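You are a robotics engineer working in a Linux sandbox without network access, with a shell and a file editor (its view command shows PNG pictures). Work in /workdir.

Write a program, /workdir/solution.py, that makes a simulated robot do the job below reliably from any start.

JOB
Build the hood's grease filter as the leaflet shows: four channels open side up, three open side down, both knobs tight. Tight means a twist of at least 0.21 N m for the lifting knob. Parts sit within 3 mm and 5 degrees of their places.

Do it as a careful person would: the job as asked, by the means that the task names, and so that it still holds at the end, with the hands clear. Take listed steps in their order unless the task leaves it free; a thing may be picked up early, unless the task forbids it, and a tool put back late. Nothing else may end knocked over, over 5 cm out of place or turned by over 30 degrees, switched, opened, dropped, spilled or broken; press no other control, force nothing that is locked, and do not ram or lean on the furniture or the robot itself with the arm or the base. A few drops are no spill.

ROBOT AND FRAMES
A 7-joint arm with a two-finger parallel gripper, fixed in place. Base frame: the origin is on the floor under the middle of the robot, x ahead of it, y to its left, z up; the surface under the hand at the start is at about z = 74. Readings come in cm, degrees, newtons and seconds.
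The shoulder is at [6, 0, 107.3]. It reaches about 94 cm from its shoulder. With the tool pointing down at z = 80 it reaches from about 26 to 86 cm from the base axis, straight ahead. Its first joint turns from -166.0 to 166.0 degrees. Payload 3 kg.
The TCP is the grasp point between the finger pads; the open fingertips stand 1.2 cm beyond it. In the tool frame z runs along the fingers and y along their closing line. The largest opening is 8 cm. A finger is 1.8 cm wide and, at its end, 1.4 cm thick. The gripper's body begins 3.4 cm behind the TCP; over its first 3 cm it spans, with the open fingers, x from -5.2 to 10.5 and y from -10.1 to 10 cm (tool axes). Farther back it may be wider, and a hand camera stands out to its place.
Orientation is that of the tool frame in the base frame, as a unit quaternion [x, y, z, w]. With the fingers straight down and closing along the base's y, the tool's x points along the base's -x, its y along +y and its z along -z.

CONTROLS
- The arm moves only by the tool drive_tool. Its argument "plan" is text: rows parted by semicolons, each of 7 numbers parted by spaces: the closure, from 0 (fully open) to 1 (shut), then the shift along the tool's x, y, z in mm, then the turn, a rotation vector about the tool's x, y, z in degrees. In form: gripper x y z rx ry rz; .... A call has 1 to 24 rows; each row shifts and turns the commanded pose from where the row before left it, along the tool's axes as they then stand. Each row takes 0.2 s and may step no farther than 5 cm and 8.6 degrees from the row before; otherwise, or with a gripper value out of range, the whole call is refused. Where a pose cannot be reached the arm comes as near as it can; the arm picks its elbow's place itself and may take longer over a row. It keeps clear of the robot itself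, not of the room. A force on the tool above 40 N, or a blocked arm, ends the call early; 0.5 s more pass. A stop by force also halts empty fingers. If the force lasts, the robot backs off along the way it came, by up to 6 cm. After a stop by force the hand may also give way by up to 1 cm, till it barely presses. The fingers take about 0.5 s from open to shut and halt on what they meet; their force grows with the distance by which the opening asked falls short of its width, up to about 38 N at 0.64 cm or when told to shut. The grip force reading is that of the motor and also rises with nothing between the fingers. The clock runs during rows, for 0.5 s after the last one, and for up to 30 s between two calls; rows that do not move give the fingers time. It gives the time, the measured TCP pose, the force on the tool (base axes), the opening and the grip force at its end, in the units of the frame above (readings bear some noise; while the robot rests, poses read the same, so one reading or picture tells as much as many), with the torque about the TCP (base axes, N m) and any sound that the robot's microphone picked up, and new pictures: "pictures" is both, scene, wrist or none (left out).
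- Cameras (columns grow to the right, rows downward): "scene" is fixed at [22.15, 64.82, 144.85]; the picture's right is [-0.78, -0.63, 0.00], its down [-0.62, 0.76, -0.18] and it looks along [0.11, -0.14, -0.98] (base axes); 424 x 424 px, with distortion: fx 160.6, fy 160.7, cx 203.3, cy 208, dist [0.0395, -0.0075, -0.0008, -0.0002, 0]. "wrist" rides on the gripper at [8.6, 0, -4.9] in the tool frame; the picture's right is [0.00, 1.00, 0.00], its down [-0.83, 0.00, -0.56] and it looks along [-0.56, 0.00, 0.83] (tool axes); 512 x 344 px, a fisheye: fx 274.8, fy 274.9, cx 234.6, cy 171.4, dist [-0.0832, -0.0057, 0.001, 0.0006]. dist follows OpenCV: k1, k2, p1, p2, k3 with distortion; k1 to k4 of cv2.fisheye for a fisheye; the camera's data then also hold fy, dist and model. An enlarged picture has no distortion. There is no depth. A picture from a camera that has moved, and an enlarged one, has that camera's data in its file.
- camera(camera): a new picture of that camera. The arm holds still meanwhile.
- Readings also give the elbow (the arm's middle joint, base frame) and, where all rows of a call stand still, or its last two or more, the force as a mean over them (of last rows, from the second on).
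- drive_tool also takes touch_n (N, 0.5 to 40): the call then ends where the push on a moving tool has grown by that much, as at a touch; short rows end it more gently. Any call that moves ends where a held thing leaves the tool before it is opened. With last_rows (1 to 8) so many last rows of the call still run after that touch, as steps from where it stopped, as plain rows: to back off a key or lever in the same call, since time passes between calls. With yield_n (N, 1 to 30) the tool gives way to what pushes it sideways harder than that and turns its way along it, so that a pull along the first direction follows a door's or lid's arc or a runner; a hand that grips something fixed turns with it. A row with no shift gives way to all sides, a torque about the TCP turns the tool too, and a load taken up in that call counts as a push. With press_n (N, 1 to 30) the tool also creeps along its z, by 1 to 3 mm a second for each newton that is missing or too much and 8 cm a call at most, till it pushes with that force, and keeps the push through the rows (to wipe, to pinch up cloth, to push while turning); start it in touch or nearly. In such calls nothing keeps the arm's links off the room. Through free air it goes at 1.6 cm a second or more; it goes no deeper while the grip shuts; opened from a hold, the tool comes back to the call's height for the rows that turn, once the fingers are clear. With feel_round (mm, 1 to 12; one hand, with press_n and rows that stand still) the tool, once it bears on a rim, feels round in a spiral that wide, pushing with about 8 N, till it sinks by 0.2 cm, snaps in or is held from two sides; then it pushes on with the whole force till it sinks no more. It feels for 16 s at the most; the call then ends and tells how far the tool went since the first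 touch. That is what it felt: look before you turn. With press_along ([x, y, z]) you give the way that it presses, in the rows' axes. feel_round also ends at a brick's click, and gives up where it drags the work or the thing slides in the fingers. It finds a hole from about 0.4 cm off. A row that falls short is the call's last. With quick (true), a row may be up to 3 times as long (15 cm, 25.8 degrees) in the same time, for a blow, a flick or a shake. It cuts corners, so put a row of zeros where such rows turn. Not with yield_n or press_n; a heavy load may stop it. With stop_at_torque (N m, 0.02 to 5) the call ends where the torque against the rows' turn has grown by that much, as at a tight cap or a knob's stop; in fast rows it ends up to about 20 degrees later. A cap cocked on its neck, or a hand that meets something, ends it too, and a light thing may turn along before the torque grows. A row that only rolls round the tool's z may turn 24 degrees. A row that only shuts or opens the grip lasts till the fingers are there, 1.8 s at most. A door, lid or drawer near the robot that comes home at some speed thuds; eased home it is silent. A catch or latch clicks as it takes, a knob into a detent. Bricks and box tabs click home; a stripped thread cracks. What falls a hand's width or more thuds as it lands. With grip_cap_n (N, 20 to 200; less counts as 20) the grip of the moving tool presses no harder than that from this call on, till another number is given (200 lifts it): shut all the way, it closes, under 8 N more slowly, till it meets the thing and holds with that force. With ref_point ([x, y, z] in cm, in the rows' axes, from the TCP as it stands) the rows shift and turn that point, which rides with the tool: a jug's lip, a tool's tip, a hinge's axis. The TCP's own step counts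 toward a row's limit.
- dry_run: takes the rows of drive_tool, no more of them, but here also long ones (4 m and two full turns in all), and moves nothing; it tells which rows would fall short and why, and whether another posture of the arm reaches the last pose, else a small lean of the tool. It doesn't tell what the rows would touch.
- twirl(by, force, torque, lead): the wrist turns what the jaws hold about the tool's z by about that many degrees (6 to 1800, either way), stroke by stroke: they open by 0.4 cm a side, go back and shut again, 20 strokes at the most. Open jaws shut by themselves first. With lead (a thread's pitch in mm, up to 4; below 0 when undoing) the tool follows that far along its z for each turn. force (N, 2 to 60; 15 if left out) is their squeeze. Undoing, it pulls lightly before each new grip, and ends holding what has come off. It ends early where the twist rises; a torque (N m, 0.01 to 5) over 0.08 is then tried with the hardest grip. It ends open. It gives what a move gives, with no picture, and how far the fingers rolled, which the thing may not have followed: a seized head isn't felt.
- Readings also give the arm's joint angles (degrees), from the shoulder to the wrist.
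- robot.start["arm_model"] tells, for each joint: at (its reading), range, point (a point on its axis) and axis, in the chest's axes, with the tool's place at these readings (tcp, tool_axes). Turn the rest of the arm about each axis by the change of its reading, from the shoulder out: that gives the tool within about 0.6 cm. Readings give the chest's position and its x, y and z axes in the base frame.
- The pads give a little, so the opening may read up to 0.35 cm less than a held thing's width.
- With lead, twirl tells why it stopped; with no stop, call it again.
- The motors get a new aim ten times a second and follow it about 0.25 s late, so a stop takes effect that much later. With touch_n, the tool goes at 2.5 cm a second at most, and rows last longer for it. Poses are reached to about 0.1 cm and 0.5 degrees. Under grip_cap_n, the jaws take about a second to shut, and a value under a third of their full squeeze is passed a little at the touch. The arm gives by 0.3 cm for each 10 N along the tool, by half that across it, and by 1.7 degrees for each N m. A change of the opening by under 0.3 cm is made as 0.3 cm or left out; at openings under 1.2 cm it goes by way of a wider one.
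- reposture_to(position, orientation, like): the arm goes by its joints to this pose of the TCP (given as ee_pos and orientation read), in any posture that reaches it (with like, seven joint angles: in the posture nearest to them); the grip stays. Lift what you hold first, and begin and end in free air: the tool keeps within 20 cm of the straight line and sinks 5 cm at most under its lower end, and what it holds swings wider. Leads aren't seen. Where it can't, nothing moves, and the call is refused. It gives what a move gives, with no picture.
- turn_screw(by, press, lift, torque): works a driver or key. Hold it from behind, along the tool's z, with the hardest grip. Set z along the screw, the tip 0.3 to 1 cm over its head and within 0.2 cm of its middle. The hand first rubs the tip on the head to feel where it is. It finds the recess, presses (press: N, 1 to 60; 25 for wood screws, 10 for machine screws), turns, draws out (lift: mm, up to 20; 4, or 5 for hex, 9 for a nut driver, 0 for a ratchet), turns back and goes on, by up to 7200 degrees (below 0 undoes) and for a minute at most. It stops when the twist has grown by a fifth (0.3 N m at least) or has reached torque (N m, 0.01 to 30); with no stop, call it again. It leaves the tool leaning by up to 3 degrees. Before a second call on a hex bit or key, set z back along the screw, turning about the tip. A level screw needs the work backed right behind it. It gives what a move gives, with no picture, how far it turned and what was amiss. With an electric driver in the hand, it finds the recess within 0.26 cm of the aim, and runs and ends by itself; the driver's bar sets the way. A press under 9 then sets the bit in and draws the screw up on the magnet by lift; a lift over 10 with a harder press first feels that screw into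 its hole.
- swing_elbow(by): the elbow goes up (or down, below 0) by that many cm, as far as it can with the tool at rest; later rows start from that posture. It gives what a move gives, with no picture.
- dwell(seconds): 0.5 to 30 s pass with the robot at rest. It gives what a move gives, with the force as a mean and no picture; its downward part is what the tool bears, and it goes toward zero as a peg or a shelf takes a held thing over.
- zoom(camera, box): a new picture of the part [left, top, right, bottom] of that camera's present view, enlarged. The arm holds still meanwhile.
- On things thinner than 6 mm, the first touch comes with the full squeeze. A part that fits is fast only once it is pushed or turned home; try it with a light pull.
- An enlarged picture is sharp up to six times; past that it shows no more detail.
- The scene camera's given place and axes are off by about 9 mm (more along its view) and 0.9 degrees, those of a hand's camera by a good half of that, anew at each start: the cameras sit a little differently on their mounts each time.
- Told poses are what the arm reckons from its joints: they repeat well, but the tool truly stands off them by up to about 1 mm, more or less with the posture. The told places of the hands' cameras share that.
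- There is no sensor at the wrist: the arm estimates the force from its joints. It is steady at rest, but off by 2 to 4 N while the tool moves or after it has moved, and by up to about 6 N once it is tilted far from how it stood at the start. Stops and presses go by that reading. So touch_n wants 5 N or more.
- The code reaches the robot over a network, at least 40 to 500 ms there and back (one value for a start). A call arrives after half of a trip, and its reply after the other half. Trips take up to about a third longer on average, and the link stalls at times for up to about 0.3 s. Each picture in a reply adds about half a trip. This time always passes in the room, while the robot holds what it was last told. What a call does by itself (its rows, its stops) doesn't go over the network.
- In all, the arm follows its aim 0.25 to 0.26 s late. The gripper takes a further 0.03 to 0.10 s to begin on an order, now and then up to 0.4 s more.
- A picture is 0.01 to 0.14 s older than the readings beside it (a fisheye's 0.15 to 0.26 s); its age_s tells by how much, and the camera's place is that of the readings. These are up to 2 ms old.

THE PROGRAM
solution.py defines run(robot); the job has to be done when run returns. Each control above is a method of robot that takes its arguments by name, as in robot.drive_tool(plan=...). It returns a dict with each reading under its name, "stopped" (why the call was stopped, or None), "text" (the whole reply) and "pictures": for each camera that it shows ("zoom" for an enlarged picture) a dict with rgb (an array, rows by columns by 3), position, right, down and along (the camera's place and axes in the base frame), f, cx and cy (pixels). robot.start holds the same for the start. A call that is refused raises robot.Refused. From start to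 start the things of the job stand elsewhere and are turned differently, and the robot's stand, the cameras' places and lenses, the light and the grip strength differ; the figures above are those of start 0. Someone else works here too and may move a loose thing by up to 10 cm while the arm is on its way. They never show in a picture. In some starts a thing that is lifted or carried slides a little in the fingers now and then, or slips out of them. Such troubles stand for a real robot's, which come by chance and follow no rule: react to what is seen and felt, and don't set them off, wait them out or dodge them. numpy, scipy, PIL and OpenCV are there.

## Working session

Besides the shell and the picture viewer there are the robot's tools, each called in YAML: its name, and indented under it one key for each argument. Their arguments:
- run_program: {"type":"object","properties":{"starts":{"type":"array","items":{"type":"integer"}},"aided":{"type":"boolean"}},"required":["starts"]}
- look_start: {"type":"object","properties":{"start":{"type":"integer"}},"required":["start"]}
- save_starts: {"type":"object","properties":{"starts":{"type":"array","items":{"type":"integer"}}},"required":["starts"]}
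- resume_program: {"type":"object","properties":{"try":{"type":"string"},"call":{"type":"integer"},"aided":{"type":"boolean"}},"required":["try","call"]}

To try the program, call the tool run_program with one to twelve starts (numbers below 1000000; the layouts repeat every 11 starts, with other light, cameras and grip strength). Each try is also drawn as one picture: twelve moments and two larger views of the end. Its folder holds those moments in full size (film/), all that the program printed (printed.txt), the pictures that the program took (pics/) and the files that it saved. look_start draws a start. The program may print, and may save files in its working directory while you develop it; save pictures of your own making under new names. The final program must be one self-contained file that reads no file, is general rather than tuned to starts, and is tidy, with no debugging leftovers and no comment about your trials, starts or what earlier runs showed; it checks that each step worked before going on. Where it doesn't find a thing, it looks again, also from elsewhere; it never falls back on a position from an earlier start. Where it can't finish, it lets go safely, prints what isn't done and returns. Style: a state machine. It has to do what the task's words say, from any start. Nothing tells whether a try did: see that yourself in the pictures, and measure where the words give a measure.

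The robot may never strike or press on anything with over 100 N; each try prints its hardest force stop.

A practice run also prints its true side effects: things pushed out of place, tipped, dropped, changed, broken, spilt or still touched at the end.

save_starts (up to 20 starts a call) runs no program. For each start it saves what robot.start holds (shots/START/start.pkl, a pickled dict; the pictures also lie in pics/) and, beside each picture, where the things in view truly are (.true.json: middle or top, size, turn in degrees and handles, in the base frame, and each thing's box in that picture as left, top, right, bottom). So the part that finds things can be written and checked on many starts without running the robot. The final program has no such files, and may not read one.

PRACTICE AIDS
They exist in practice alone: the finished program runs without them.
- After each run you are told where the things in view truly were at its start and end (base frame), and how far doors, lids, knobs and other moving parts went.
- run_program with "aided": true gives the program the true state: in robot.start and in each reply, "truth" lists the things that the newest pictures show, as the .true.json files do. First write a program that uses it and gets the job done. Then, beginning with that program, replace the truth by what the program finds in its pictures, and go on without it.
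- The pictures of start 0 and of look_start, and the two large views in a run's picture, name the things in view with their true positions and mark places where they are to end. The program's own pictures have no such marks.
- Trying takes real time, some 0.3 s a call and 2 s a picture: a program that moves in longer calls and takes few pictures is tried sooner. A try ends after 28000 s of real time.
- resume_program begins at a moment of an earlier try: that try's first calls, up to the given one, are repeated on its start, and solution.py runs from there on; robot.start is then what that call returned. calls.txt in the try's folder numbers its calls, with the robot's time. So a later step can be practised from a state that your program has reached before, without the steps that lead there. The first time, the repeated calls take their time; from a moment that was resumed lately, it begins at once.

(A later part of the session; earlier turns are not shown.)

```bash
cd /workdir; cat src/a_geometry.py src/b_shapes.py
```

```text
"""Builds the hood's grease filter in the leaflet's order.

Four channels open side up, two spacer combs, three channels open side down, two end rails, two knobs.
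Everything is found with the hand camera, by fitting edge models of the parts to its pictures.
Lengths are in cm; a pose is a 4 x 4 matrix in the base frame.
"""
import enum
import itertools
from dataclasses import dataclass

import cv2
import numpy as np
from scipy.ndimage import maximum_filter
from scipy.spatial.transform import Rotation

TABLE = 74.0
UP = np.array([0.0, 0.0, 1.0])


# ---------------------------------------------------------------- poses

def pose_of(position=(0, 0, 0), rotation=np.eye(3)):
    pose = np.eye(4)
    pose[:3, :3], pose[:3, 3] = rotation, position
    return pose


def turned(degrees):
    """Rotation matrix of a rotation vector given in degrees."""
    return cv2.Rodrigues(np.radians(np.asarray(degrees, float)))[0]


def turn_of(rotation):
    return Rotation.from_matrix(rotation[:3, :3]).as_rotvec(degrees=True)


def nudge(step):
    """Pose of a shift (first three numbers) and a turn (last three)."""
    return pose_of(step[:3], turned(step[3:]))


def level(x, y, z, yaw):
    return nudge([x, y, z, 0, 0, yaw])


def raised(pose, by):
    return level(0, 0, by, 0) @ pose


def inverse(pose):
    return pose_of(-pose[:3, 3] @ pose[:3, :3], pose[:3, :3].T)


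def moved(pose, points):
    return np.asarray(points, float) @ pose[:3, :3].T + pose[:3, 3]


def heading(vector):
    return np.degrees(np.arctan2(vector[1], vector[0]))


def pointing(position, way, roll):
    """The pose whose x runs that way and which is rolled about it."""
    rise = heading([np.hypot(way[0], way[1]), way[2]])
    return level(*position, heading(way)) @ nudge([0, 0, 0, 0, -rise, 0]) @ nudge([0, 0, 0, roll, 0, 0])


def direction(degrees):
    return np.array([np.cos(np.radians(degrees)), np.sin(np.radians(degrees)), 0.0])


def wrapped(degrees, span=360):
    return (degrees + span / 2) % span - span / 2


def span(low, high, step):
    return np.linspace(low, high, int(np.ceil((high - low) / step - 1e-9)) + 1)


def box_distance(points, boxes):
    """Distance of each point from the nearest of the boxes; negative inside one."""
    beyond = np.maximum(boxes[None, :, 0] - points[:, None], points[:, None] - boxes[None, :, 1])
    return (np.linalg.norm(np.maximum(beyond, 0), axis=2) + np.minimum(beyond.max(axis=2), 0)).min(axis=1)


def blocked(eye, points, boxes, beyond=False):
    """Whether the sight line to each point (or on through it) passes through one of the boxes."""
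    rays = points - eye
    rays[np.abs(rays) < 1e-9] = 1e-9
    first = (boxes[:, 0, None] + 0.01 - eye) / rays
    second = (boxes[:, 1, None] - 0.01 - eye) / rays
    enter, leave = np.minimum(first, second).max(axis=2), np.maximum(first, second).min(axis=2)
    return ((leave > np.maximum(enter, 0)) & (beyond | (enter < 0.998))).any(axis=0)


# ---------------------------------------------------------------- what the things look like

def box(x0, x1, y0, y1, z0, z1):
    return np.sort([[x0, y0, z0], [x1, y1, z1]], axis=0)


def disc(size, z0, z1):
    """Boxes that fill a disc of that radius."""
    return [box(-x, x, -y, y, z0, z1) for x, y, _ in (size * direction(a) for a in range(10, 90, 10))]


def line(start, end, outward, spacing=0.4):
    """Samples along an edge: rows of point, tangent and the direction away from the face that it bounds."""
    start, end = np.array(start, float), np.array(end, float)
    length = np.linalg.norm(end - start)
    count = max(1, round(length / spacing))
    return [[*(start + (end - start) * (i + 0.5) / count), *((end - start) / length), *outward] for i in range(count)]


def sides(x, y, z, spacing=0.4):
    return [row for s in (-1, 1) for row in line((-x, s * y, z), (x, s * y, z), (0, s, 0), spacing)]


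def ends(x, y, z, spacing=0.15):
    return [row for s in (-1, 1) for row in line((s * x, -y, z), (s * x, y, z), (s, 0, 0), spacing)]


def ring(x, y, z, radius, count, facing=1, rise=0):
    return [[*([x, y, z] + radius * direction(a)), *direction(a + 90), *(facing * direction(a) + rise * UP)]
            for a in np.arange(count) * 360 / count]


def shifted(rows, x, y):
    return list(np.array(rows) + [x, y, 0, 0, 0, 0, 0, 0, 0])


def box_edges(boxes):
    rows = []
    for (low, high), axis, first, second in itertools.product(boxes, range(3), (0, 1), (0, 1)):
        start, outward = low.copy(), np.zeros(3)
        for other, far in (((axis + 1) % 3, first), ((axis + 2) % 3, second)):
            start[other], outward[other] = (high if far else low)[other], 0.7 if far else -0.7
        end = start.copy()
        end[axis] = high[axis]
        rows += line(start, end, outward, 0.1 if axis else 0.3)
    return rows


class Shape:
    """A thing as boxes (they hide and obstruct) and edges (they are fitted), standing on its origin.

    least is the support in the pictures from which it counts as seen. With outline, only the edges of its
    silhouette show. berth is the room that the arm leaves it.
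    """

    def __init__(self, name, colour, least, boxes, edges, outline=False, berth=0.1, grain=0.7):
        self.name, self.colour, self.least, self.outline, self.berth = name, colour, least, outline, berth
        self.boxes, self.edges = np.array(boxes, float), np.array(edges, float)
        self.size = self.boxes[:, 1].max(axis=0) - self.boxes[:, 0].min(axis=0)
        self.tops = np.array([(x, y, high[2]) for low, high in self.boxes
                              for x in span(low[0], high[0], grain) for y in span(low[1], high[1], grain)])
        self.crest = self.tops[self.tops[:, 2] > self.size[2] - 0.01]
        lengthwise = self.edges[np.abs(self.edges[:, 3]) > 0.999]
        self.lines = [line for line in np.unique(lengthwise[:, 1:3], axis=0)
                      if (lengthwise[:, 1:3] == line).all(axis=1).sum() > 40]
        self.cloud = np.vstack([self.tops, self.tops[::3] * [1, 1, 0]])
        self.bulk = np.array([corner for low, high in self.boxes if (high - low).max() > 2.5
                              for corner in itertools.product(*zip(low, high))])


def frame_shape():
    boxes, edges = [], sides(12.7, 11.87, 4.1) + ends(13.1, 8.2, 4.1, 0.4)
    for s in (-1, 1):
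        boxes += [box(-13.1, 13.1, s * 9.75, s * 11.87, 0, 4.1), box(-12.8, 12.8, s * 7.2, s * 9.7, 0, 0.3),
                  box(s * 12.8, s * 13.1, -11.9, 11.9, 0, 4.1), box(-0.3, 0.3, s * 10.5, s * 11.1, 4.1, 6.5)]
        edges += line((-12.6, s * 9.83, 4.1), (12.6, s * 9.83, 4.1), (0, -s, 0))
        edges += line((-12.6, s * 7.2, 0.3), (12.6, s * 7.2, 0.3), (0, -s, 0))
        edges += line((s * 12.84, -8.2, 4.1), (s * 12.84, 8.2, 4.1), (-s, 0, 0))
        for t in (-1, 1):
            boxes += [box(t * 12.8, t * 13.1, s * 8.3, s * 11.9, 4.1, 4.7),
                      box(t * 9.7, t * 10.3, s * 10.5, s * 11.1, 4.1, 4.8)]
            edges += line((t * 13.1, s * 8.4, 4.7), (t * 13.1, s * 11.8, 4.7), (t, 0, 0))
        for x in (-6, 0, 6):
            boxes.append(box(x - 0.7, x + 0.7, s * 7.8, s * 9.55, 0.3, 1.12))
            edges += shifted(ends(0.705, 0.8, 1.12, 0.25) + sides(0.65, 0.865, 1.12, 0.25), x, s * 8.665)
    return Shape('frame', 'metal', 0.6, boxes, edges, berth=0.25)


def leaflet_shape():
    boxes = [box(-21, 21, 13.4 * k / 14, 20.5 - 7 * k / 14, 0, 26.5 * k / 14) for k in range(1, 15)]
    edges = line((-21, 0, 0.1), (21, 0, 0.1), (0, -1, 0), 0.8)
    for s in (-1, 1):
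        edges += line((s * 21, 0, 0.1), (s * 21, 13.4, 26.5), (s, 0, 0), 0.8)
    return Shape('leaflet', 'paper', 0.4, boxes, edges, berth=2.0, grain=3.0)


CHANNEL_WALLS = [box(-9.55, 9.55, s * 1.88, s * 2.0, 0, 1.6) for s in (-1, 1)]
COMB_BOXES = [box(-12.7, 12.7, -0.7, 0.7, 0, 0.5)] + [box(s * a, s * b, -0.7, 0.7, 0.5, 1.62)
                                                       for s in (-1, 1) for a, b in ((2.1, 3.9), (8.1, 12.7))]
FRAME = frame_shape()
LEAFLET = leaflet_shape()
TROUGH = Shape('channel (open side up)', 'metal', 0.48, CHANNEL_WALLS + [box(-9.55, 9.55, -2, 2, 0, 0.12)],
               sides(9.4, 2.0, 1.6) + sides(9.4, 1.88, 0.12) + ends(9.55, 1.8, 0.12))
CAP = Shape('channel (open side down)', 'metal', 0.58, CHANNEL_WALLS + [box(-9.55, 9.55, -2, 2, 1.48, 1.6)],
            sides(9.4, 1.93, 1.6) + ends(9.53, 1.8, 1.6))
COMB = Shape('spacer comb', 'red', 0.5, COMB_BOXES, box_edges(COMB_BOXES), outline=True)
TOPPLED_BOXES = [np.sort(corners[:, [0, 2, 1]] + [0, -0.25, 0.7], axis=0) for corners in COMB_BOXES]
TOPPLED = Shape('spacer comb (on its side)', 'red', 0.52, TOPPLED_BOXES, box_edges(TOPPLED_BOXES), outline=True)
RAIL = Shape('end rail', 'metal', 0.55, [box(-12.7, 12.7, -1.8, 1.8, 0, 0.9)],
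             sides(12.5, 1.8, 0.9) + ends(12.7, 1.6, 0.9)
             + [row for x in (-10, 0, 10) for row in ring(x, 0.7, 0.9, 0.37, 12, -1)])
KNOB = Shape('lifting knob', 'black', 0.72, disc(1.44, 0.5, 1.8) + disc(0.88, 0, 0.5),
             ring(0, 0, 1.8, 1.44, 42, rise=1) + ring(0, 0, 0.5, 1.44, 42, rise=-1) + ring(0, 0, 0, 0.88, 26, rise=-1),
             outline=True)


def laid(shape, pose, name):
    """The shape in another attitude, which the pose gives."""
    edges = np.hstack([moved(pose, shape.edges[:, :3]), *(part @ pose[:3, :3].T for part in np.split(shape.edges[:, 3:], 2, 1))])
    return Shape(name, shape.colour, shape.least + 0.02, [np.sort(moved(pose, corners), axis=0) for corners in shape.boxes],
                 edges, shape.outline)


WHEEL = laid(KNOB, nudge([1.15, 0, 1.44, 0, -90, 0]), 'lifting knob (on its side)')
UPENDED = laid(KNOB, nudge([0, 0, 1.8, 0, 180, 0]), 'lifting knob (upside down)')


def assembled(seats):
    """The frame with the parts in those seats, as one shape. Of their edges only the rails' are fixed enough to fit."""
    boxes = [np.sort(moved(seat.pose, corners), axis=0) for seat in seats for corners in seat.shape.boxes]
    edges = [np.r_[moved(seat.pose, row[:3]), (row[3:].reshape(2, 3) @ seat.pose[:3, :3].T).ravel()]
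             for seat in seats if seat.shape is RAIL for row in RAIL.edges]
    return Shape('frame', 'metal', 0.5, [*FRAME.boxes, *boxes], [*FRAME.edges, *edges], berth=FRAME.berth)


@dataclass(eq=False)
class Thing:
    """A shape at a pose. margin is by how much its support in the pictures exceeded what the shape needs."""
    shape: Shape
    pose: np.ndarray
    margin: float = 0.0

    @property
    def place(self):
        return self.pose[:3, 3]
```

```bash
cd /workdir; cat src/c_vision.py src/d_finding.py
```

```text
# ---------------------------------------------------------------- seeing

def finger_boxes(gap):
    return [box(-x, x, s * (gap / 2 + inner), s * (gap / 2 + outer), top, bottom) for s in (-1, 1)
            for x, inner, outer, top, bottom in ((0.9, 0, 1.45, -0.4, 1.2), (1.1, 0, 2.1, -1.3, -0.4),
                                                 (1.3, 0, 2.7, -2.1, -1.3), (1.5, 0, 2.8, -3.4, -2.1))]


def sampled(image, pixels):
    """Values of an image at pixel positions held in an array of any shape."""
    flat = pixels.reshape(-1, 2).astype(np.float32)
    padded = np.resize(flat, (-(-max(len(flat), 1) // 1024), 1024, 2))
    values = cv2.remap(image, padded, None, cv2.INTER_LINEAR)
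    return values.reshape(-1, *image.shape[2:])[:len(flat)].reshape(*pixels.shape[:-1], *image.shape[2:])


def tool_pose(reply):
    return pose_of(reply['ee_pos'], Rotation.from_quat(reply['orientation']).as_matrix())


class Eye:
    """The hand camera's pose on the tool: as told at first, then as calibrated."""

    def __init__(self, reply):
        picture = reply['pictures']['wrist']
        axes = np.c_[picture['right'], picture['down'], picture['along']]
        self.told = inverse(tool_pose(reply)) @ pose_of(picture['position'], Rotation.from_matrix(axes).as_matrix())
        self.mount = self.told


class View:
    """One picture of the hand camera."""

    def __init__(self, eye, reply):
        picture = reply['pictures']['wrist']
        self.eye, self.gap, self.tool = eye, reply['finger_gap'], tool_pose(reply)
        self.focal, self.centre = np.array([picture['f'], picture['fy']]), np.array([picture['cx'], picture['cy']])
        self.bend = picture['dist']
        self.rgb = cv2.GaussianBlur(picture['rgb'].astype(np.float32), None, 0.7)
        self.slopes = {}
        self.clear = self.clear_pixels()

    @property
    def camera(self):
        return self.tool @ self.eye.mount

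    def pixels(self, points, camera=None):
        camera = self.camera if camera is None else camera
        local = (points - camera[:3, 3]) @ camera[:3, :3]
        radius = np.hypot(local[..., 0], local[..., 1]) + 1e-9
        angle = np.minimum(np.arctan2(radius, local[..., 2]), 1.5)
        bent = angle * np.polyval([*self.bend[::-1], 1], angle * angle)
        return local[..., :2] * (bent / radius)[..., None] * self.focal + self.centre

    def cover(self, mask, points):
        """Blanks what a convex body with these points hides."""
        cv2.fillConvexPoly(mask, cv2.convexHull(self.pixels(points).astype(np.int32)), 0)

    def hide(self, thing):
        """Leaves out of account what the thing covers."""
        mask = np.ones_like(self.clear)
        self.cover(mask, moved(thing.pose, thing.shape.cloud))
        self.clear = self.clear * cv2.erode(mask, np.ones((11, 11)))

    def clear_pixels(self):
        """1 where the picture shows the room, 0 on the hand and outside the lens's circle."""
        mask = np.zeros(self.rgb.shape[:2], np.uint8)
        cv2.circle(mask, self.centre.astype(int), int(0.97 * self.focal[0]), 1, -1)
        palm = [box(-3, 2.2, y, y + 2, -4.4, -3.4) for y in range(-10, 10, 2)]
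        for low, high in finger_boxes(self.gap) + palm:
            self.cover(mask, moved(self.tool, list(itertools.product(*zip(low, high)))))
        mask[[0, -1]] = mask[:, [0, -1]] = 0
        return cv2.erode(mask, np.ones((7, 7))).astype(np.float32)

    def slope(self, colour):
        """Gradient of an image in which things of that colour are bright."""
        if colour not in self.slopes:
            red, green, blue = cv2.split(self.rgb)
            image = {'metal': blue - 0.44 * red, 'paper': blue,
                     'red': 0.6 * (red - 1.25 * green), 'black': -60 * np.log(red + 20)}[colour]
            self.slopes[colour] = cv2.merge([cv2.Sobel(image, -1, 1, 0, scale=1 / 8),
                                             cv2.Sobel(image, -1, 0, 1, scale=1 / 8)])
            if colour == 'red':
                reds = ((red - green) / (red + green + 20) > 0.28).astype(np.float32)
                self.slopes[colour] *= cv2.morphologyEx(reds, cv2.MORPH_GRADIENT, np.ones((7, 7)))[..., None]
        return self.slopes[colour]

    def edges(self, thing, others=()):
        """The thing's edge samples that this view can show, with their pixels, outward normals and pixels per cm."""
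        shape, eye = thing.shape, self.camera[:3, 3]
        points, tangents, outward = np.split(shape.edges, 3, axis=1)
        world = moved(thing.pose, points)
        pixels = self.pixels(world)
        keep = sampled(self.clear, pixels) > 0.99
        own_eye = moved(inverse(thing.pose), eye)
        keep[keep] = ~blocked(own_eye, (points + 0.03 * outward * shape.outline)[keep], shape.boxes, shape.outline)
        for other in others:
            back = inverse(other.pose)
            keep[keep] = ~blocked(moved(back, eye), moved(back, world[keep]), other.shape.boxes)
        points, pixels = points[keep], pixels[keep]
        along = self.pixels(moved(thing.pose, points + 0.01 * tangents[keep])) - pixels
        normals = along[:, ::-1] * [1, -1] / (np.linalg.norm(along, axis=1, keepdims=True) + 1e-12)
        scale = 100 * ((self.pixels(moved(thing.pose, points + 0.01 * outward[keep])) - pixels) * normals).sum(axis=1)
        return shape.edges[keep], pixels, normals * np.sign(scale)[:, None], np.abs(scale)

    def agreement(self, colour, pixels, normals):
        """From -1 to 1: how well the picture shows an edge with these normals at these pixels."""
        slope = sampled(self.slope(colour), pixels)
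        size = np.linalg.norm(slope, axis=-1)
        cosine = -(slope * normals).sum(axis=-1) / (size + 1e-6)
        return cosine ** 3 * size / (size + 1.5) * sampled(self.clear, pixels)

    def matches(self, thing, others, reach):
        """Edge samples with the pixels, within reach (cm) across the edge, at which the picture shows them."""
        samples, pixels, normals, scale = self.edges(thing, others)
        steps = np.linspace(-1, 1, 25)
        offsets = np.clip(reach * scale, 2.5, 20)[:, None] * steps
        tries = pixels[:, None] + normals[:, None] * offsets[..., None]
        slope = sampled(self.slope(thing.shape.colour), tries)
        rise = -(slope * normals[:, None]).sum(axis=2)
        peak = (rise >= np.roll(rise, 1, 1)) & (rise > np.roll(rise, -1, 1)) & (np.abs(steps) < 1)
        peak &= (rise > np.maximum(1.5, 0.8 * np.linalg.norm(slope, axis=2))) & (sampled(self.clear, tries) > 0.99)
        rows = np.flatnonzero(peak.any(axis=1))
        best = (peak * np.sqrt(np.abs(rise)) * np.exp(-steps ** 2)).argmax(axis=1)[rows]
        before, top, after = (rise[rows, best + k] for k in (-1, 0, 1))
        fraction = 0.5 * (before - after) / (before - 2 * top + after - 1e-9)
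        found = tries[rows, best] + (tries[rows, best + 1] - tries[rows, best]) * fraction[:, None]
        return samples[rows, :3], found, normals[rows], top / (top + 3)


def evidence(thing, views, others=()):
    """The edge samples in sight, and how well (0 to 1) the pictures show each."""
    samples, values = [], []
    for view in views:
        rows, pixels, normals, scale = view.edges(thing, others)
        offsets = np.outer(np.maximum(1, 0.13 * scale), np.linspace(-1, 1, 5))
        tries = pixels[:, None] + normals[:, None] * offsets[..., None]
        samples.append(rows)
        values.append(np.maximum(view.agreement(thing.shape.colour, tries, normals[:, None]).max(axis=1), 0))
    return np.concatenate(samples), np.concatenate(values)


def support(thing, views, others=()):
    """How well (0 to 1) the views show the thing where it is thought to be; a missing side counts much."""
    samples, values = evidence(thing, views, others)
    if len(values) < 15:
        return 0.0
    side = np.round(np.arctan2(samples[:, 7], samples[:, 6]) / (np.pi / 2)) % 4
    weakest = min((values[side == k].mean() for k in range(4) if (side == k).sum() > 5), default=0)
    return 0.7 * values.mean() + 0.3 * weakest


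def slide(thing, views, others, along, across, twist, step):
    """The thing, put where on a grid of level shifts and turns its edges agree best with the views."""
    shifts = np.array(list(itertools.product(span(-along, along, step), span(-across, across, step), [0])))
    twists = span(-twist, twist, np.degrees(2.5 * step / thing.shape.size[0]))
    score = -1e-3 * np.linalg.norm(shifts, axis=1) - 1e-4 * np.abs(twists)[:, None]
    for view in views:
        samples, _, normals, _ = view.edges(thing, others)
        every = len(samples) // 160 + 1
        for row, degrees in zip(score, twists):
            world = moved(thing.pose, moved(level(0, 0, 0, degrees), samples[::every, :3]) + shifts[:, None])
            row += every * view.agreement(thing.shape.colour, view.pixels(world), normals[::every]).sum(axis=1)
    i, j = np.unravel_index(score.argmax(), score.shape)
    return Thing(thing.shape, thing.pose @ level(*shifts[j], twists[i]))


LYING = (3, 3, 0, 0, 0, 10)


def refine(thing, views, others=(), loose=LYING, reaches=(0.6, 0.3, 0.15, 0.1), eye_loose=(0,) * 6, guides=None):
    """Fits the thing's pose, and with eye_loose also the camera's offset, to the edges in the views.

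    loose holds the expected errors of the six numbers of a nudge. guides are the poses at which each view
    seems to show the thing at first.
    """
    eye, spread = views[0].eye, np.r_[loose, eye_loose].astype(float)
    free, state, first_mount = np.flatnonzero(spread), np.zeros(12), eye.mount

    def misses(x):
        pose, mount = thing.pose @ nudge(x[:6]), first_mount @ nudge(x[6:])
        return np.concatenate([((view.pixels(moved(pose, points), view.tool @ mount) - pixels) * normals).sum(axis=1)
                               for view, (points, pixels, normals, _) in zip(views, pairs)])

    for reach in reaches:
        poses, guides = guides or [thing.pose @ nudge(state[:6])] * len(views), None
        pairs = [view.matches(Thing(thing.shape, pose), others, reach) for view, pose in zip(views, poses)]
        trust = np.concatenate([pair[3] for pair in pairs])
        for leniency in (60, 20, 6, 4):
            miss = misses(state)
            jacobian = np.array([(misses(state + 1e-3 * np.eye(12)[k]) - miss) / 1e-3 for k in free]).T
            weight = 0.3 * trust / (1 + (miss / max(0.6, leniency * reach)) ** 2)
            normal = jacobian.T @ (jacobian * weight[:, None]) + np.diag(spread[free] ** -2)
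            state[free] -= np.linalg.solve(normal, jacobian.T @ (weight * miss) + state[free] / spread[free] ** 2)
        eye.mount = first_mount @ nudge(state[6:])
    return Thing(thing.shape, thing.pose @ nudge(state[:6]))

# ---------------------------------------------------------------- finding things on the table

def bar_contrasts(length, width, y=0.0):
    """Pairs of patches (x, y, length, width), the first on a bar and the second beside it."""
    pairs = [((x, y, length / 3, 0.7 * width), (x, y + s * (width / 2 + 0.75), length / 3, 0.9))
             for x in (-length / 3, 0, length / 3) for s in (-1, 1)]
    return pairs + 2 * [((s * (length / 2 - 1.0), y, 1.5, 0.7 * width), (s * (length / 2 + 1.0), y, 1.5, 0.7 * width))
                        for s in (-1, 1)]


FRAME_PATTERN = bar_contrasts(26.0, 5.4, 9.6) + bar_contrasts(26.0, 5.4, -9.6)
LEAFLET_PATTERN = ([((x, 1.5, 8, 2.4), (x, -1.2, 8, 1.5)) for x in (-16, -8, 0, 8, 16)]
                   + [((x, 12, 12, 12), (x, -1.2, 8, 1.5)) for x in (-12, 0, 12)]
                   + [((s * 19, 1.5, 3, 2.4), (s * 24.5, 0.9, 3, 1.5)) for s in (-1, 1)])
KNOB_PATTERN = [((0, 0, 2.1, 2.1), (*(3.0 * direction(a))[:2], 1.5, 1.5)) for a in range(0, 360, 45)]


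class Map:
    """The views put together as one picture from straight above."""
    CELL, SIZE, RANGE = 0.3, 500, 102

    def __init__(self, views, centre, height, hiding=()):
        self.centre = np.array([centre[0], centre[1], TABLE])
        steps = (np.arange(self.SIZE) - self.SIZE / 2) * self.CELL
        points = self.centre + np.dstack([*np.meshgrid(steps, steps), np.full((self.SIZE,) * 2, height)])
        total, weights = 1e-9 * np.array([160.0, 130.0, 92.0]), 1e-9
        for view in views:
            mask, pixels = view.clear.copy(), view.pixels(points)
            for thing in hiding:
                view.cover(mask, moved(thing.pose, thing.shape.bulk))
            weight = sampled(mask, pixels) * (50 / np.linalg.norm(points - view.camera[:3, 3], axis=2)) ** 12
            total, weights = total + sampled(view.rgb, pixels) * weight[..., None], weights + weight[..., None]
        red, green, blue = cv2.split((total / weights).astype(np.float32))
        self.images = {'metal': blue / (red + 10), 'paper': np.maximum(blue - 0.6 * red, 0) / 200,
                       'red': 0.4 * (red - green) / (red + 20), 'black': -0.2 * np.log(red + 20)}

    def find(self, colour, pattern, angles, count):
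        """The level poses at which the pattern of contrasts is met best."""
        middle, found = self.SIZE / 2, []
        for angle in angles:
            image = cv2.warpAffine(self.images[colour], cv2.getRotationMatrix2D((middle, middle), float(angle), 1),
                                   (self.SIZE,) * 2, borderMode=cv2.BORDER_REPLICATE)
            means = {size: cv2.blur(image, tuple(2 * int(s / self.CELL / 2) + 1 for s in size))
                     for size in {patch[2:] for pair in pattern for patch in pair}}
            score = 0
            for pair in pattern:
                on, off = (np.roll(means[p[2:]], (-round(p[1] / self.CELL), -round(p[0] / self.CELL)), (0, 1))
                           for p in pair)
                score = score + (on - off) / (np.abs(on - off) + 0.08) / len(pattern)
            for row, column in np.argwhere((score == cv2.dilate(score, np.ones((9, 9)))) & (score > 0.15)):
                offset = moved(level(0, 0, 0, angle), self.CELL * np.array([column - middle, row - middle, 0]))
                if np.linalg.norm((self.centre + offset)[:2]) < self.RANGE:
                    found.append((score[row, column], level(*(self.centre + offset), angle)))
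        poses = []
        for _, pose in sorted(found, key=lambda entry: -entry[0]):
            if all(np.linalg.norm((pose - other)[:3, 3]) > 3.5 for other in poses):
                poses.append(pose)
            if len(poses) == count:
                break
        return poses


def nearest(views, place, count):
    """The views that show that place from nearest by."""
    showing = [view for view in views if sampled(view.clear, view.pixels(place + span(-6, 6, 6)[:, None] * [1, 1, 0])).any()]
    return sorted(showing, key=lambda view: np.linalg.norm(view.camera[:3, 3] - place))[:count]


def judged(thing, views, others=()):
    return Thing(thing.shape, thing.pose, support(thing, views, others) - thing.shape.least)


def surest(things):
    return max(things, key=lambda thing: thing.margin)


def best_fit(guess, views, others, along, across, twist):
    """The best fit of a thing that lies flat, within those distances and that turn from the guess."""
    step = max(0.06, 1.5 * np.linalg.norm(views[0].camera[:3, 3] - guess.place) / views[0].focal[0])
    band, guesses = np.clip(2 * step, 0.3, across), [guess]
    if twist:
        guesses = [slide(Thing(guess.shape, guess.pose @ level(0, y, 0, 0)), views, others, 0, band, twist, step)
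                   for y in span(band - across, across - band, 2 * band)]
    guesses = [slide(guess, views, others, along, step if twist else across, 0, step) for guess in guesses]
    fits = [refine(guess, views, others, (3, 3, 0, 0, 0, 3 * twist), (2 * step, step, 0.1)) for guess in guesses]
    return surest(judged(fit, views, others) for fit in fits)


def lookalikes(part):
    """The part, and what it is easily mistaken for."""
    others = {TROUGH: [(CAP, 0)], CAP: [(TROUGH, 0)], RAIL: [(RAIL, 180)],
              COMB: [(TOPPLED, 0), (TOPPLED, 180)], TOPPLED: [(COMB, 0), (TOPPLED, 180)]}.get(part.shape, [])
    return [part] + [Thing(shape, part.pose @ level(0, 0, 0, turn)) for shape, turn in others]


def identify(part, views, others, along, across, twist, loyalty=0.0):
    """best_fit for the part, or for one of its lookalikes if that fits better by more than loyalty."""
    fits = [best_fit(guess, views, others, along, across, twist * (part.shape is not KNOB)) for guess in lookalikes(part)]
    return max(fits, key=lambda fit: fit.margin + loyalty * (fit.shape is part.shape))


def in_fingers(part, view):
    """The held part as the view shows it. That it has sunk or tipped in the fingers has to show clearly."""
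    if part.shape is KNOB:
        return refine(part, [view], loose=(0, 0, 0.5, 0, 0, 0), reaches=(0.4, 0.2, 0.1))
    firm, shifted = (refine(slide(Thing(part.shape, raised(part.pose, z)), [view], (), 1.2, 0, 0, 0.1), [view],
                            loose=(0.5, 0.05, sink, 0.2, tip, 0.4), reaches=(0.4, 0.2, 0.1))
                     for z, sink, tip in ((0, 0.1, 0.05), (-0.2, 0.5, 4.0)))
    return max(firm, shifted, key=lambda fit: support(fit, [view]) - 0.15 * (fit is shifted)
               - 0.4 * abs((fit.place - part.place) @ part.pose[:3, 0]))


def followed(frame, views, others=()):
    """The frame; in a new pose if close views show clearly that it has been pushed aside."""
    pushed = refine(slide(frame, views, others, 2.5, 2.5, 5, 0.2), views, others, (0.3, 0.3, 0, 0, 0, 1))
    return pushed if support(pushed, views, others) > support(frame, views, others) + 0.15 else frame


def seeming(frame, view):
    """The frame as one view of a badly known camera seems to show it."""
    guesses = [slide(Thing(frame.shape, raised(frame.pose, z)), [view], (), 3, 3, 4, 0.25) for z in (-1.5, 0, 1.5)]
    return surest(judged(refine(guess, [view], loose=(1,) * 6, reaches=(0.5, 0.25)), [view]) for guess in guesses)


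def find_frame(views, guess):
    """The frame, roughly, turned as nearly like the guess as it can be; None if the views don't show it."""
    yaw = heading(guess.pose[:, 0])
    for pose in Map(views, guess.place, 2.0).find('metal', FRAME_PATTERN, yaw + np.arange(-90, 90, 4), 20):
        for view in nearest(views, pose[:3, 3], 2):
            frame = seeming(Thing(guess.shape, pose), view)
            if frame.margin > 0:
                return Thing(frame.shape, level(*frame.place[:2], TABLE, heading(frame.pose[:, 0])))
    return None


def find_leaflet(views, frame):
    behind = heading(frame.place) - 90
    poses = Map(views, frame.place, 0.0).find('paper', LEAFLET_PATTERN, span(behind - 70, behind + 70, 3), 3)
    fits = [best_fit(Thing(LEAFLET, pose), views, [frame], 3, 1.5, 3) for pose in poses]
    return surest(fits) if any(fit.margin > 0 for fit in fits) else None


def overlap(first, second):
    """Share of the first thing's footprint that lies in the second's."""
    local = moved(inverse(second.pose) @ first.pose, first.shape.cloud)
    low, high = second.shape.boxes[:, 0].min(axis=0), second.shape.boxes[:, 1].max(axis=0)
    return ((local > low - 0.2) & (local < high + 0.2))[:, :2].all(axis=1).mean()


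def find_parts(views, fixed):
    """The parts that lie loose on the table beside the fixed things, best seen first."""
    plan, fits, parts = Map(views, fixed[0].place, 1.3, fixed), [], []
    for shape, pattern, count, along in ((CAP, bar_contrasts(19.1, 4.0), 16, 2.4), (RAIL, bar_contrasts(25.4, 3.6), 14, 1.2),
                                         (COMB, bar_contrasts(25.4, 1.8), 4, 6.0), (KNOB, KNOB_PATTERN, 6, 1.2)):
        for pose in plan.find(shape.colour, pattern, [0] if shape is KNOB else range(0, 180, 3), count):
            near = nearest(views, pose[:3, 3], 3)
            if near and all(overlap(Thing(shape, pose), other) < 0.5 for other in fixed):
                fits.append(identify(Thing(shape, pose), near, fixed, along, 0.9, 4))
    for part in sorted(fits, key=lambda fit: -fit.margin):
        if part.margin > 0 and all(overlap(part, other) < 0.3 for other in parts):
            parts.append(part)
    return parts


def calibrate(frame, views):
    """Fits the camera's mount and the frame together to those of the views that show it; None if they disagree."""
    seen = {view: seeming(frame, view) for view in views}
    views = [view for view in views if seen[view].margin > 0]
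    if len(views) < 6:
        return None
    guides = [seen[view].pose for view in views]
    frame = refine(frame, views, reaches=(0.3, 0.3, 0.15, 0.1), eye_loose=(1,) * 6, guides=guides)
    return frame if all(support(frame, [view]) > 0.55 for view in views) else None


# ---------------------------------------------------------------- finding a part that has fallen, however it lies

def distance_to(points, things):
    """Distance of each point from the nearest of the things, or from the table."""
    return np.min([points[:, 2] - TABLE] + [box_distance(moved(inverse(thing.pose), points), thing.shape.boxes)
                                            for thing in things], axis=0)


def bar_poses(guess, views, others, count):
    """The likeliest poses of a long part near a level guess, judged by its long edges alone."""
    stations, steps = span(-7, 7, 2), np.array([0.15, 0.3])
    cells = np.stack(np.meshgrid(np.arange(-120, 120), np.arange(-15, 45), indexing='ij'), axis=-1) * steps
    shown = []
    for x in stations:
        points = moved(guess.pose, np.c_[np.full(cells[..., 0].size, x), cells.reshape(-1, 2)])
        agreements = []
        for view in views:
            pixels = view.pixels(points)
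            along = view.pixels(points + 0.01 * guess.pose[:3, 0]) - pixels
            normals = along[:, ::-1] * [1, -1] / np.linalg.norm(along, axis=1, keepdims=True)
            agreements.append(view.agreement(guess.shape.colour, pixels, normals))
        free = distance_to(points, others) > 0.4
        shown.append({side: (free * np.maximum(side * np.array(agreements), 0).sum(axis=0))
                      .reshape(cells.shape[:2]).astype(np.float32) for side in (-1, 1)})
    found, (rows, columns) = [], np.indices((120, 24))
    for roll in range(-60, 61, 12):
        edges = [(np.sign(y), np.round(moved(nudge([0, 0, 0, roll, 0, 0]), [0, y, z])[1:] / steps).astype(int))
                 for y, z in guess.shape.lines]
        planes = [cv2.dilate(sum(np.roll(plane[side], -shift, (0, 1)) for side, shift in edges), np.ones((2, 2)))
                  for plane in shown]
        for slopes in itertools.product(span(-0.7, 0.7, 0.025), span(-0.4, 0.4, 0.05)):
            starts = np.round(np.outer(stations, slopes) / steps).astype(int) + [60, 15]
            score = sum(plane[i:i + 120, j:j + 24] for plane, (i, j) in zip(planes, starts))
            found.append((score.max(), *cells[60:, 15:][np.unravel_index(score.argmax(), score.shape)], *slopes, roll))
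    poses = []
    for _, y, z, sideways, upward, roll in sorted(found, reverse=True):
        pose = guess.pose @ pointing([0, y, z], [1, sideways, upward], roll)
        corners = [(x, y, z) for x in (-7, 7) for y, z in guess.shape.lines]
        if all(np.abs(moved(pose, corners) - moved(other, corners)).max() > 0.9 for other in poses):
            poses.append(pose)
        if len(poses) == count:
            break
    return poses


def dark_spots(guess, views, size, count):
    """The points near a level guess at which the views agree best in showing a dark spot of that radius."""
    (x, y, _), step = guess.shape.size / 2 + 8, min(0.3, size / 2)
    cells = np.stack(np.meshgrid(span(-x, x, step), span(-y, y, step), span(0.8, 7.4, 1.5 * step)), axis=-1)
    points, score = moved(guess.pose, cells), 0
    for view in views:
        reach = size * view.focal[0] / np.linalg.norm(view.camera[:3, 3] - guess.place - 3 * UP)
        light = cv2.GaussianBlur(np.log(view.rgb[..., 0] + 20), None, reach / 3)
        around = np.sort([np.roll(light, np.round(1.8 * reach * direction(a)[:2]).astype(int), (0, 1))
                          for a in range(0, 360, 30)], axis=0)[2]
        score = score + sampled(np.sqrt(np.maximum(around - light, 0)) * view.clear, view.pixels(points))
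    peaks = (score == maximum_filter(score, 7)) & (score > 0.3 * score.max())
    return points[peaks][np.argsort(-score[peaks])[:count]]


def stray_guesses(last, views, others):
    """Lists of guesses for a part that has come down near its last known pose, the more telling list first."""
    guess = Thing(last.shape, level(*last.place[:2], TABLE, heading(last.pose[:, 0])))
    if last.shape is KNOB:
        yield [Thing(KNOB, level(*spot - z * UP, 0)) for spot in dark_spots(guess, views, 1.44, 10) for z in (0.3, 1.2)]
        return
    if last.shape is RAIL:
        holes = [spot for spot in dark_spots(guess, views, 0.37, 20) if distance_to(spot[None], others)[0] > 0.45]
        yield [Thing(RAIL, pointing((left + right) / 2, right - left, roll) @ level(0, -0.7, -0.9, 0))
               for left, middle, right in itertools.permutations(holes, 3) for roll in range(-30, 31, 10)
               if abs(np.linalg.norm(right - left) - 20) < 0.5 and np.linalg.norm(left + right - 2 * middle) < 1]
    yield [last] + [slide(bar, views, others, 8, 0, 0, 0.15) for pose in bar_poses(guess, views, others, 8)
                    for bar in lookalikes(Thing(last.shape, pose))]


def lies_flat(part):
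    x, y, _ = part.shape.size / 2
    return np.abs(moved(part.pose, list(itertools.product((-x, x), (-y, y), [0])))[:, 2] - TABLE).max() < 0.45


def find_stray(last, views, others):
    """A part that has come down somewhere near its last known pose, or None."""
    tilt, along = (3, 0) if last.shape is KNOB else (20, 1.5)
    for guesses in stray_guesses(last, views, others):
        fits = [refine(guess, views, others, (1, 1, 1, tilt, tilt, 5), (0.5, 0.3, 0.15)) for guess in guesses]
        fits = [judged(slide(fit, views, others, along, 0, 0, 0.05), views, others) for fit in fits
                if np.quantile(distance_to(moved(fit.pose, fit.shape.crest), others), 0.3) > 0.5]
        log('stray', *[f'{f.shape.name[-5:]}{f.margin:.2f}' for f in sorted(fits, key=lambda f: -f.margin)[:5]]) #D
        if any(fit.margin > -0.1 for fit in fits):
            return max(fits, key=lambda fit: fit.margin + 0.05 * (fit.shape is last.shape) + 0.12 * lies_flat(fit))
    return None
```

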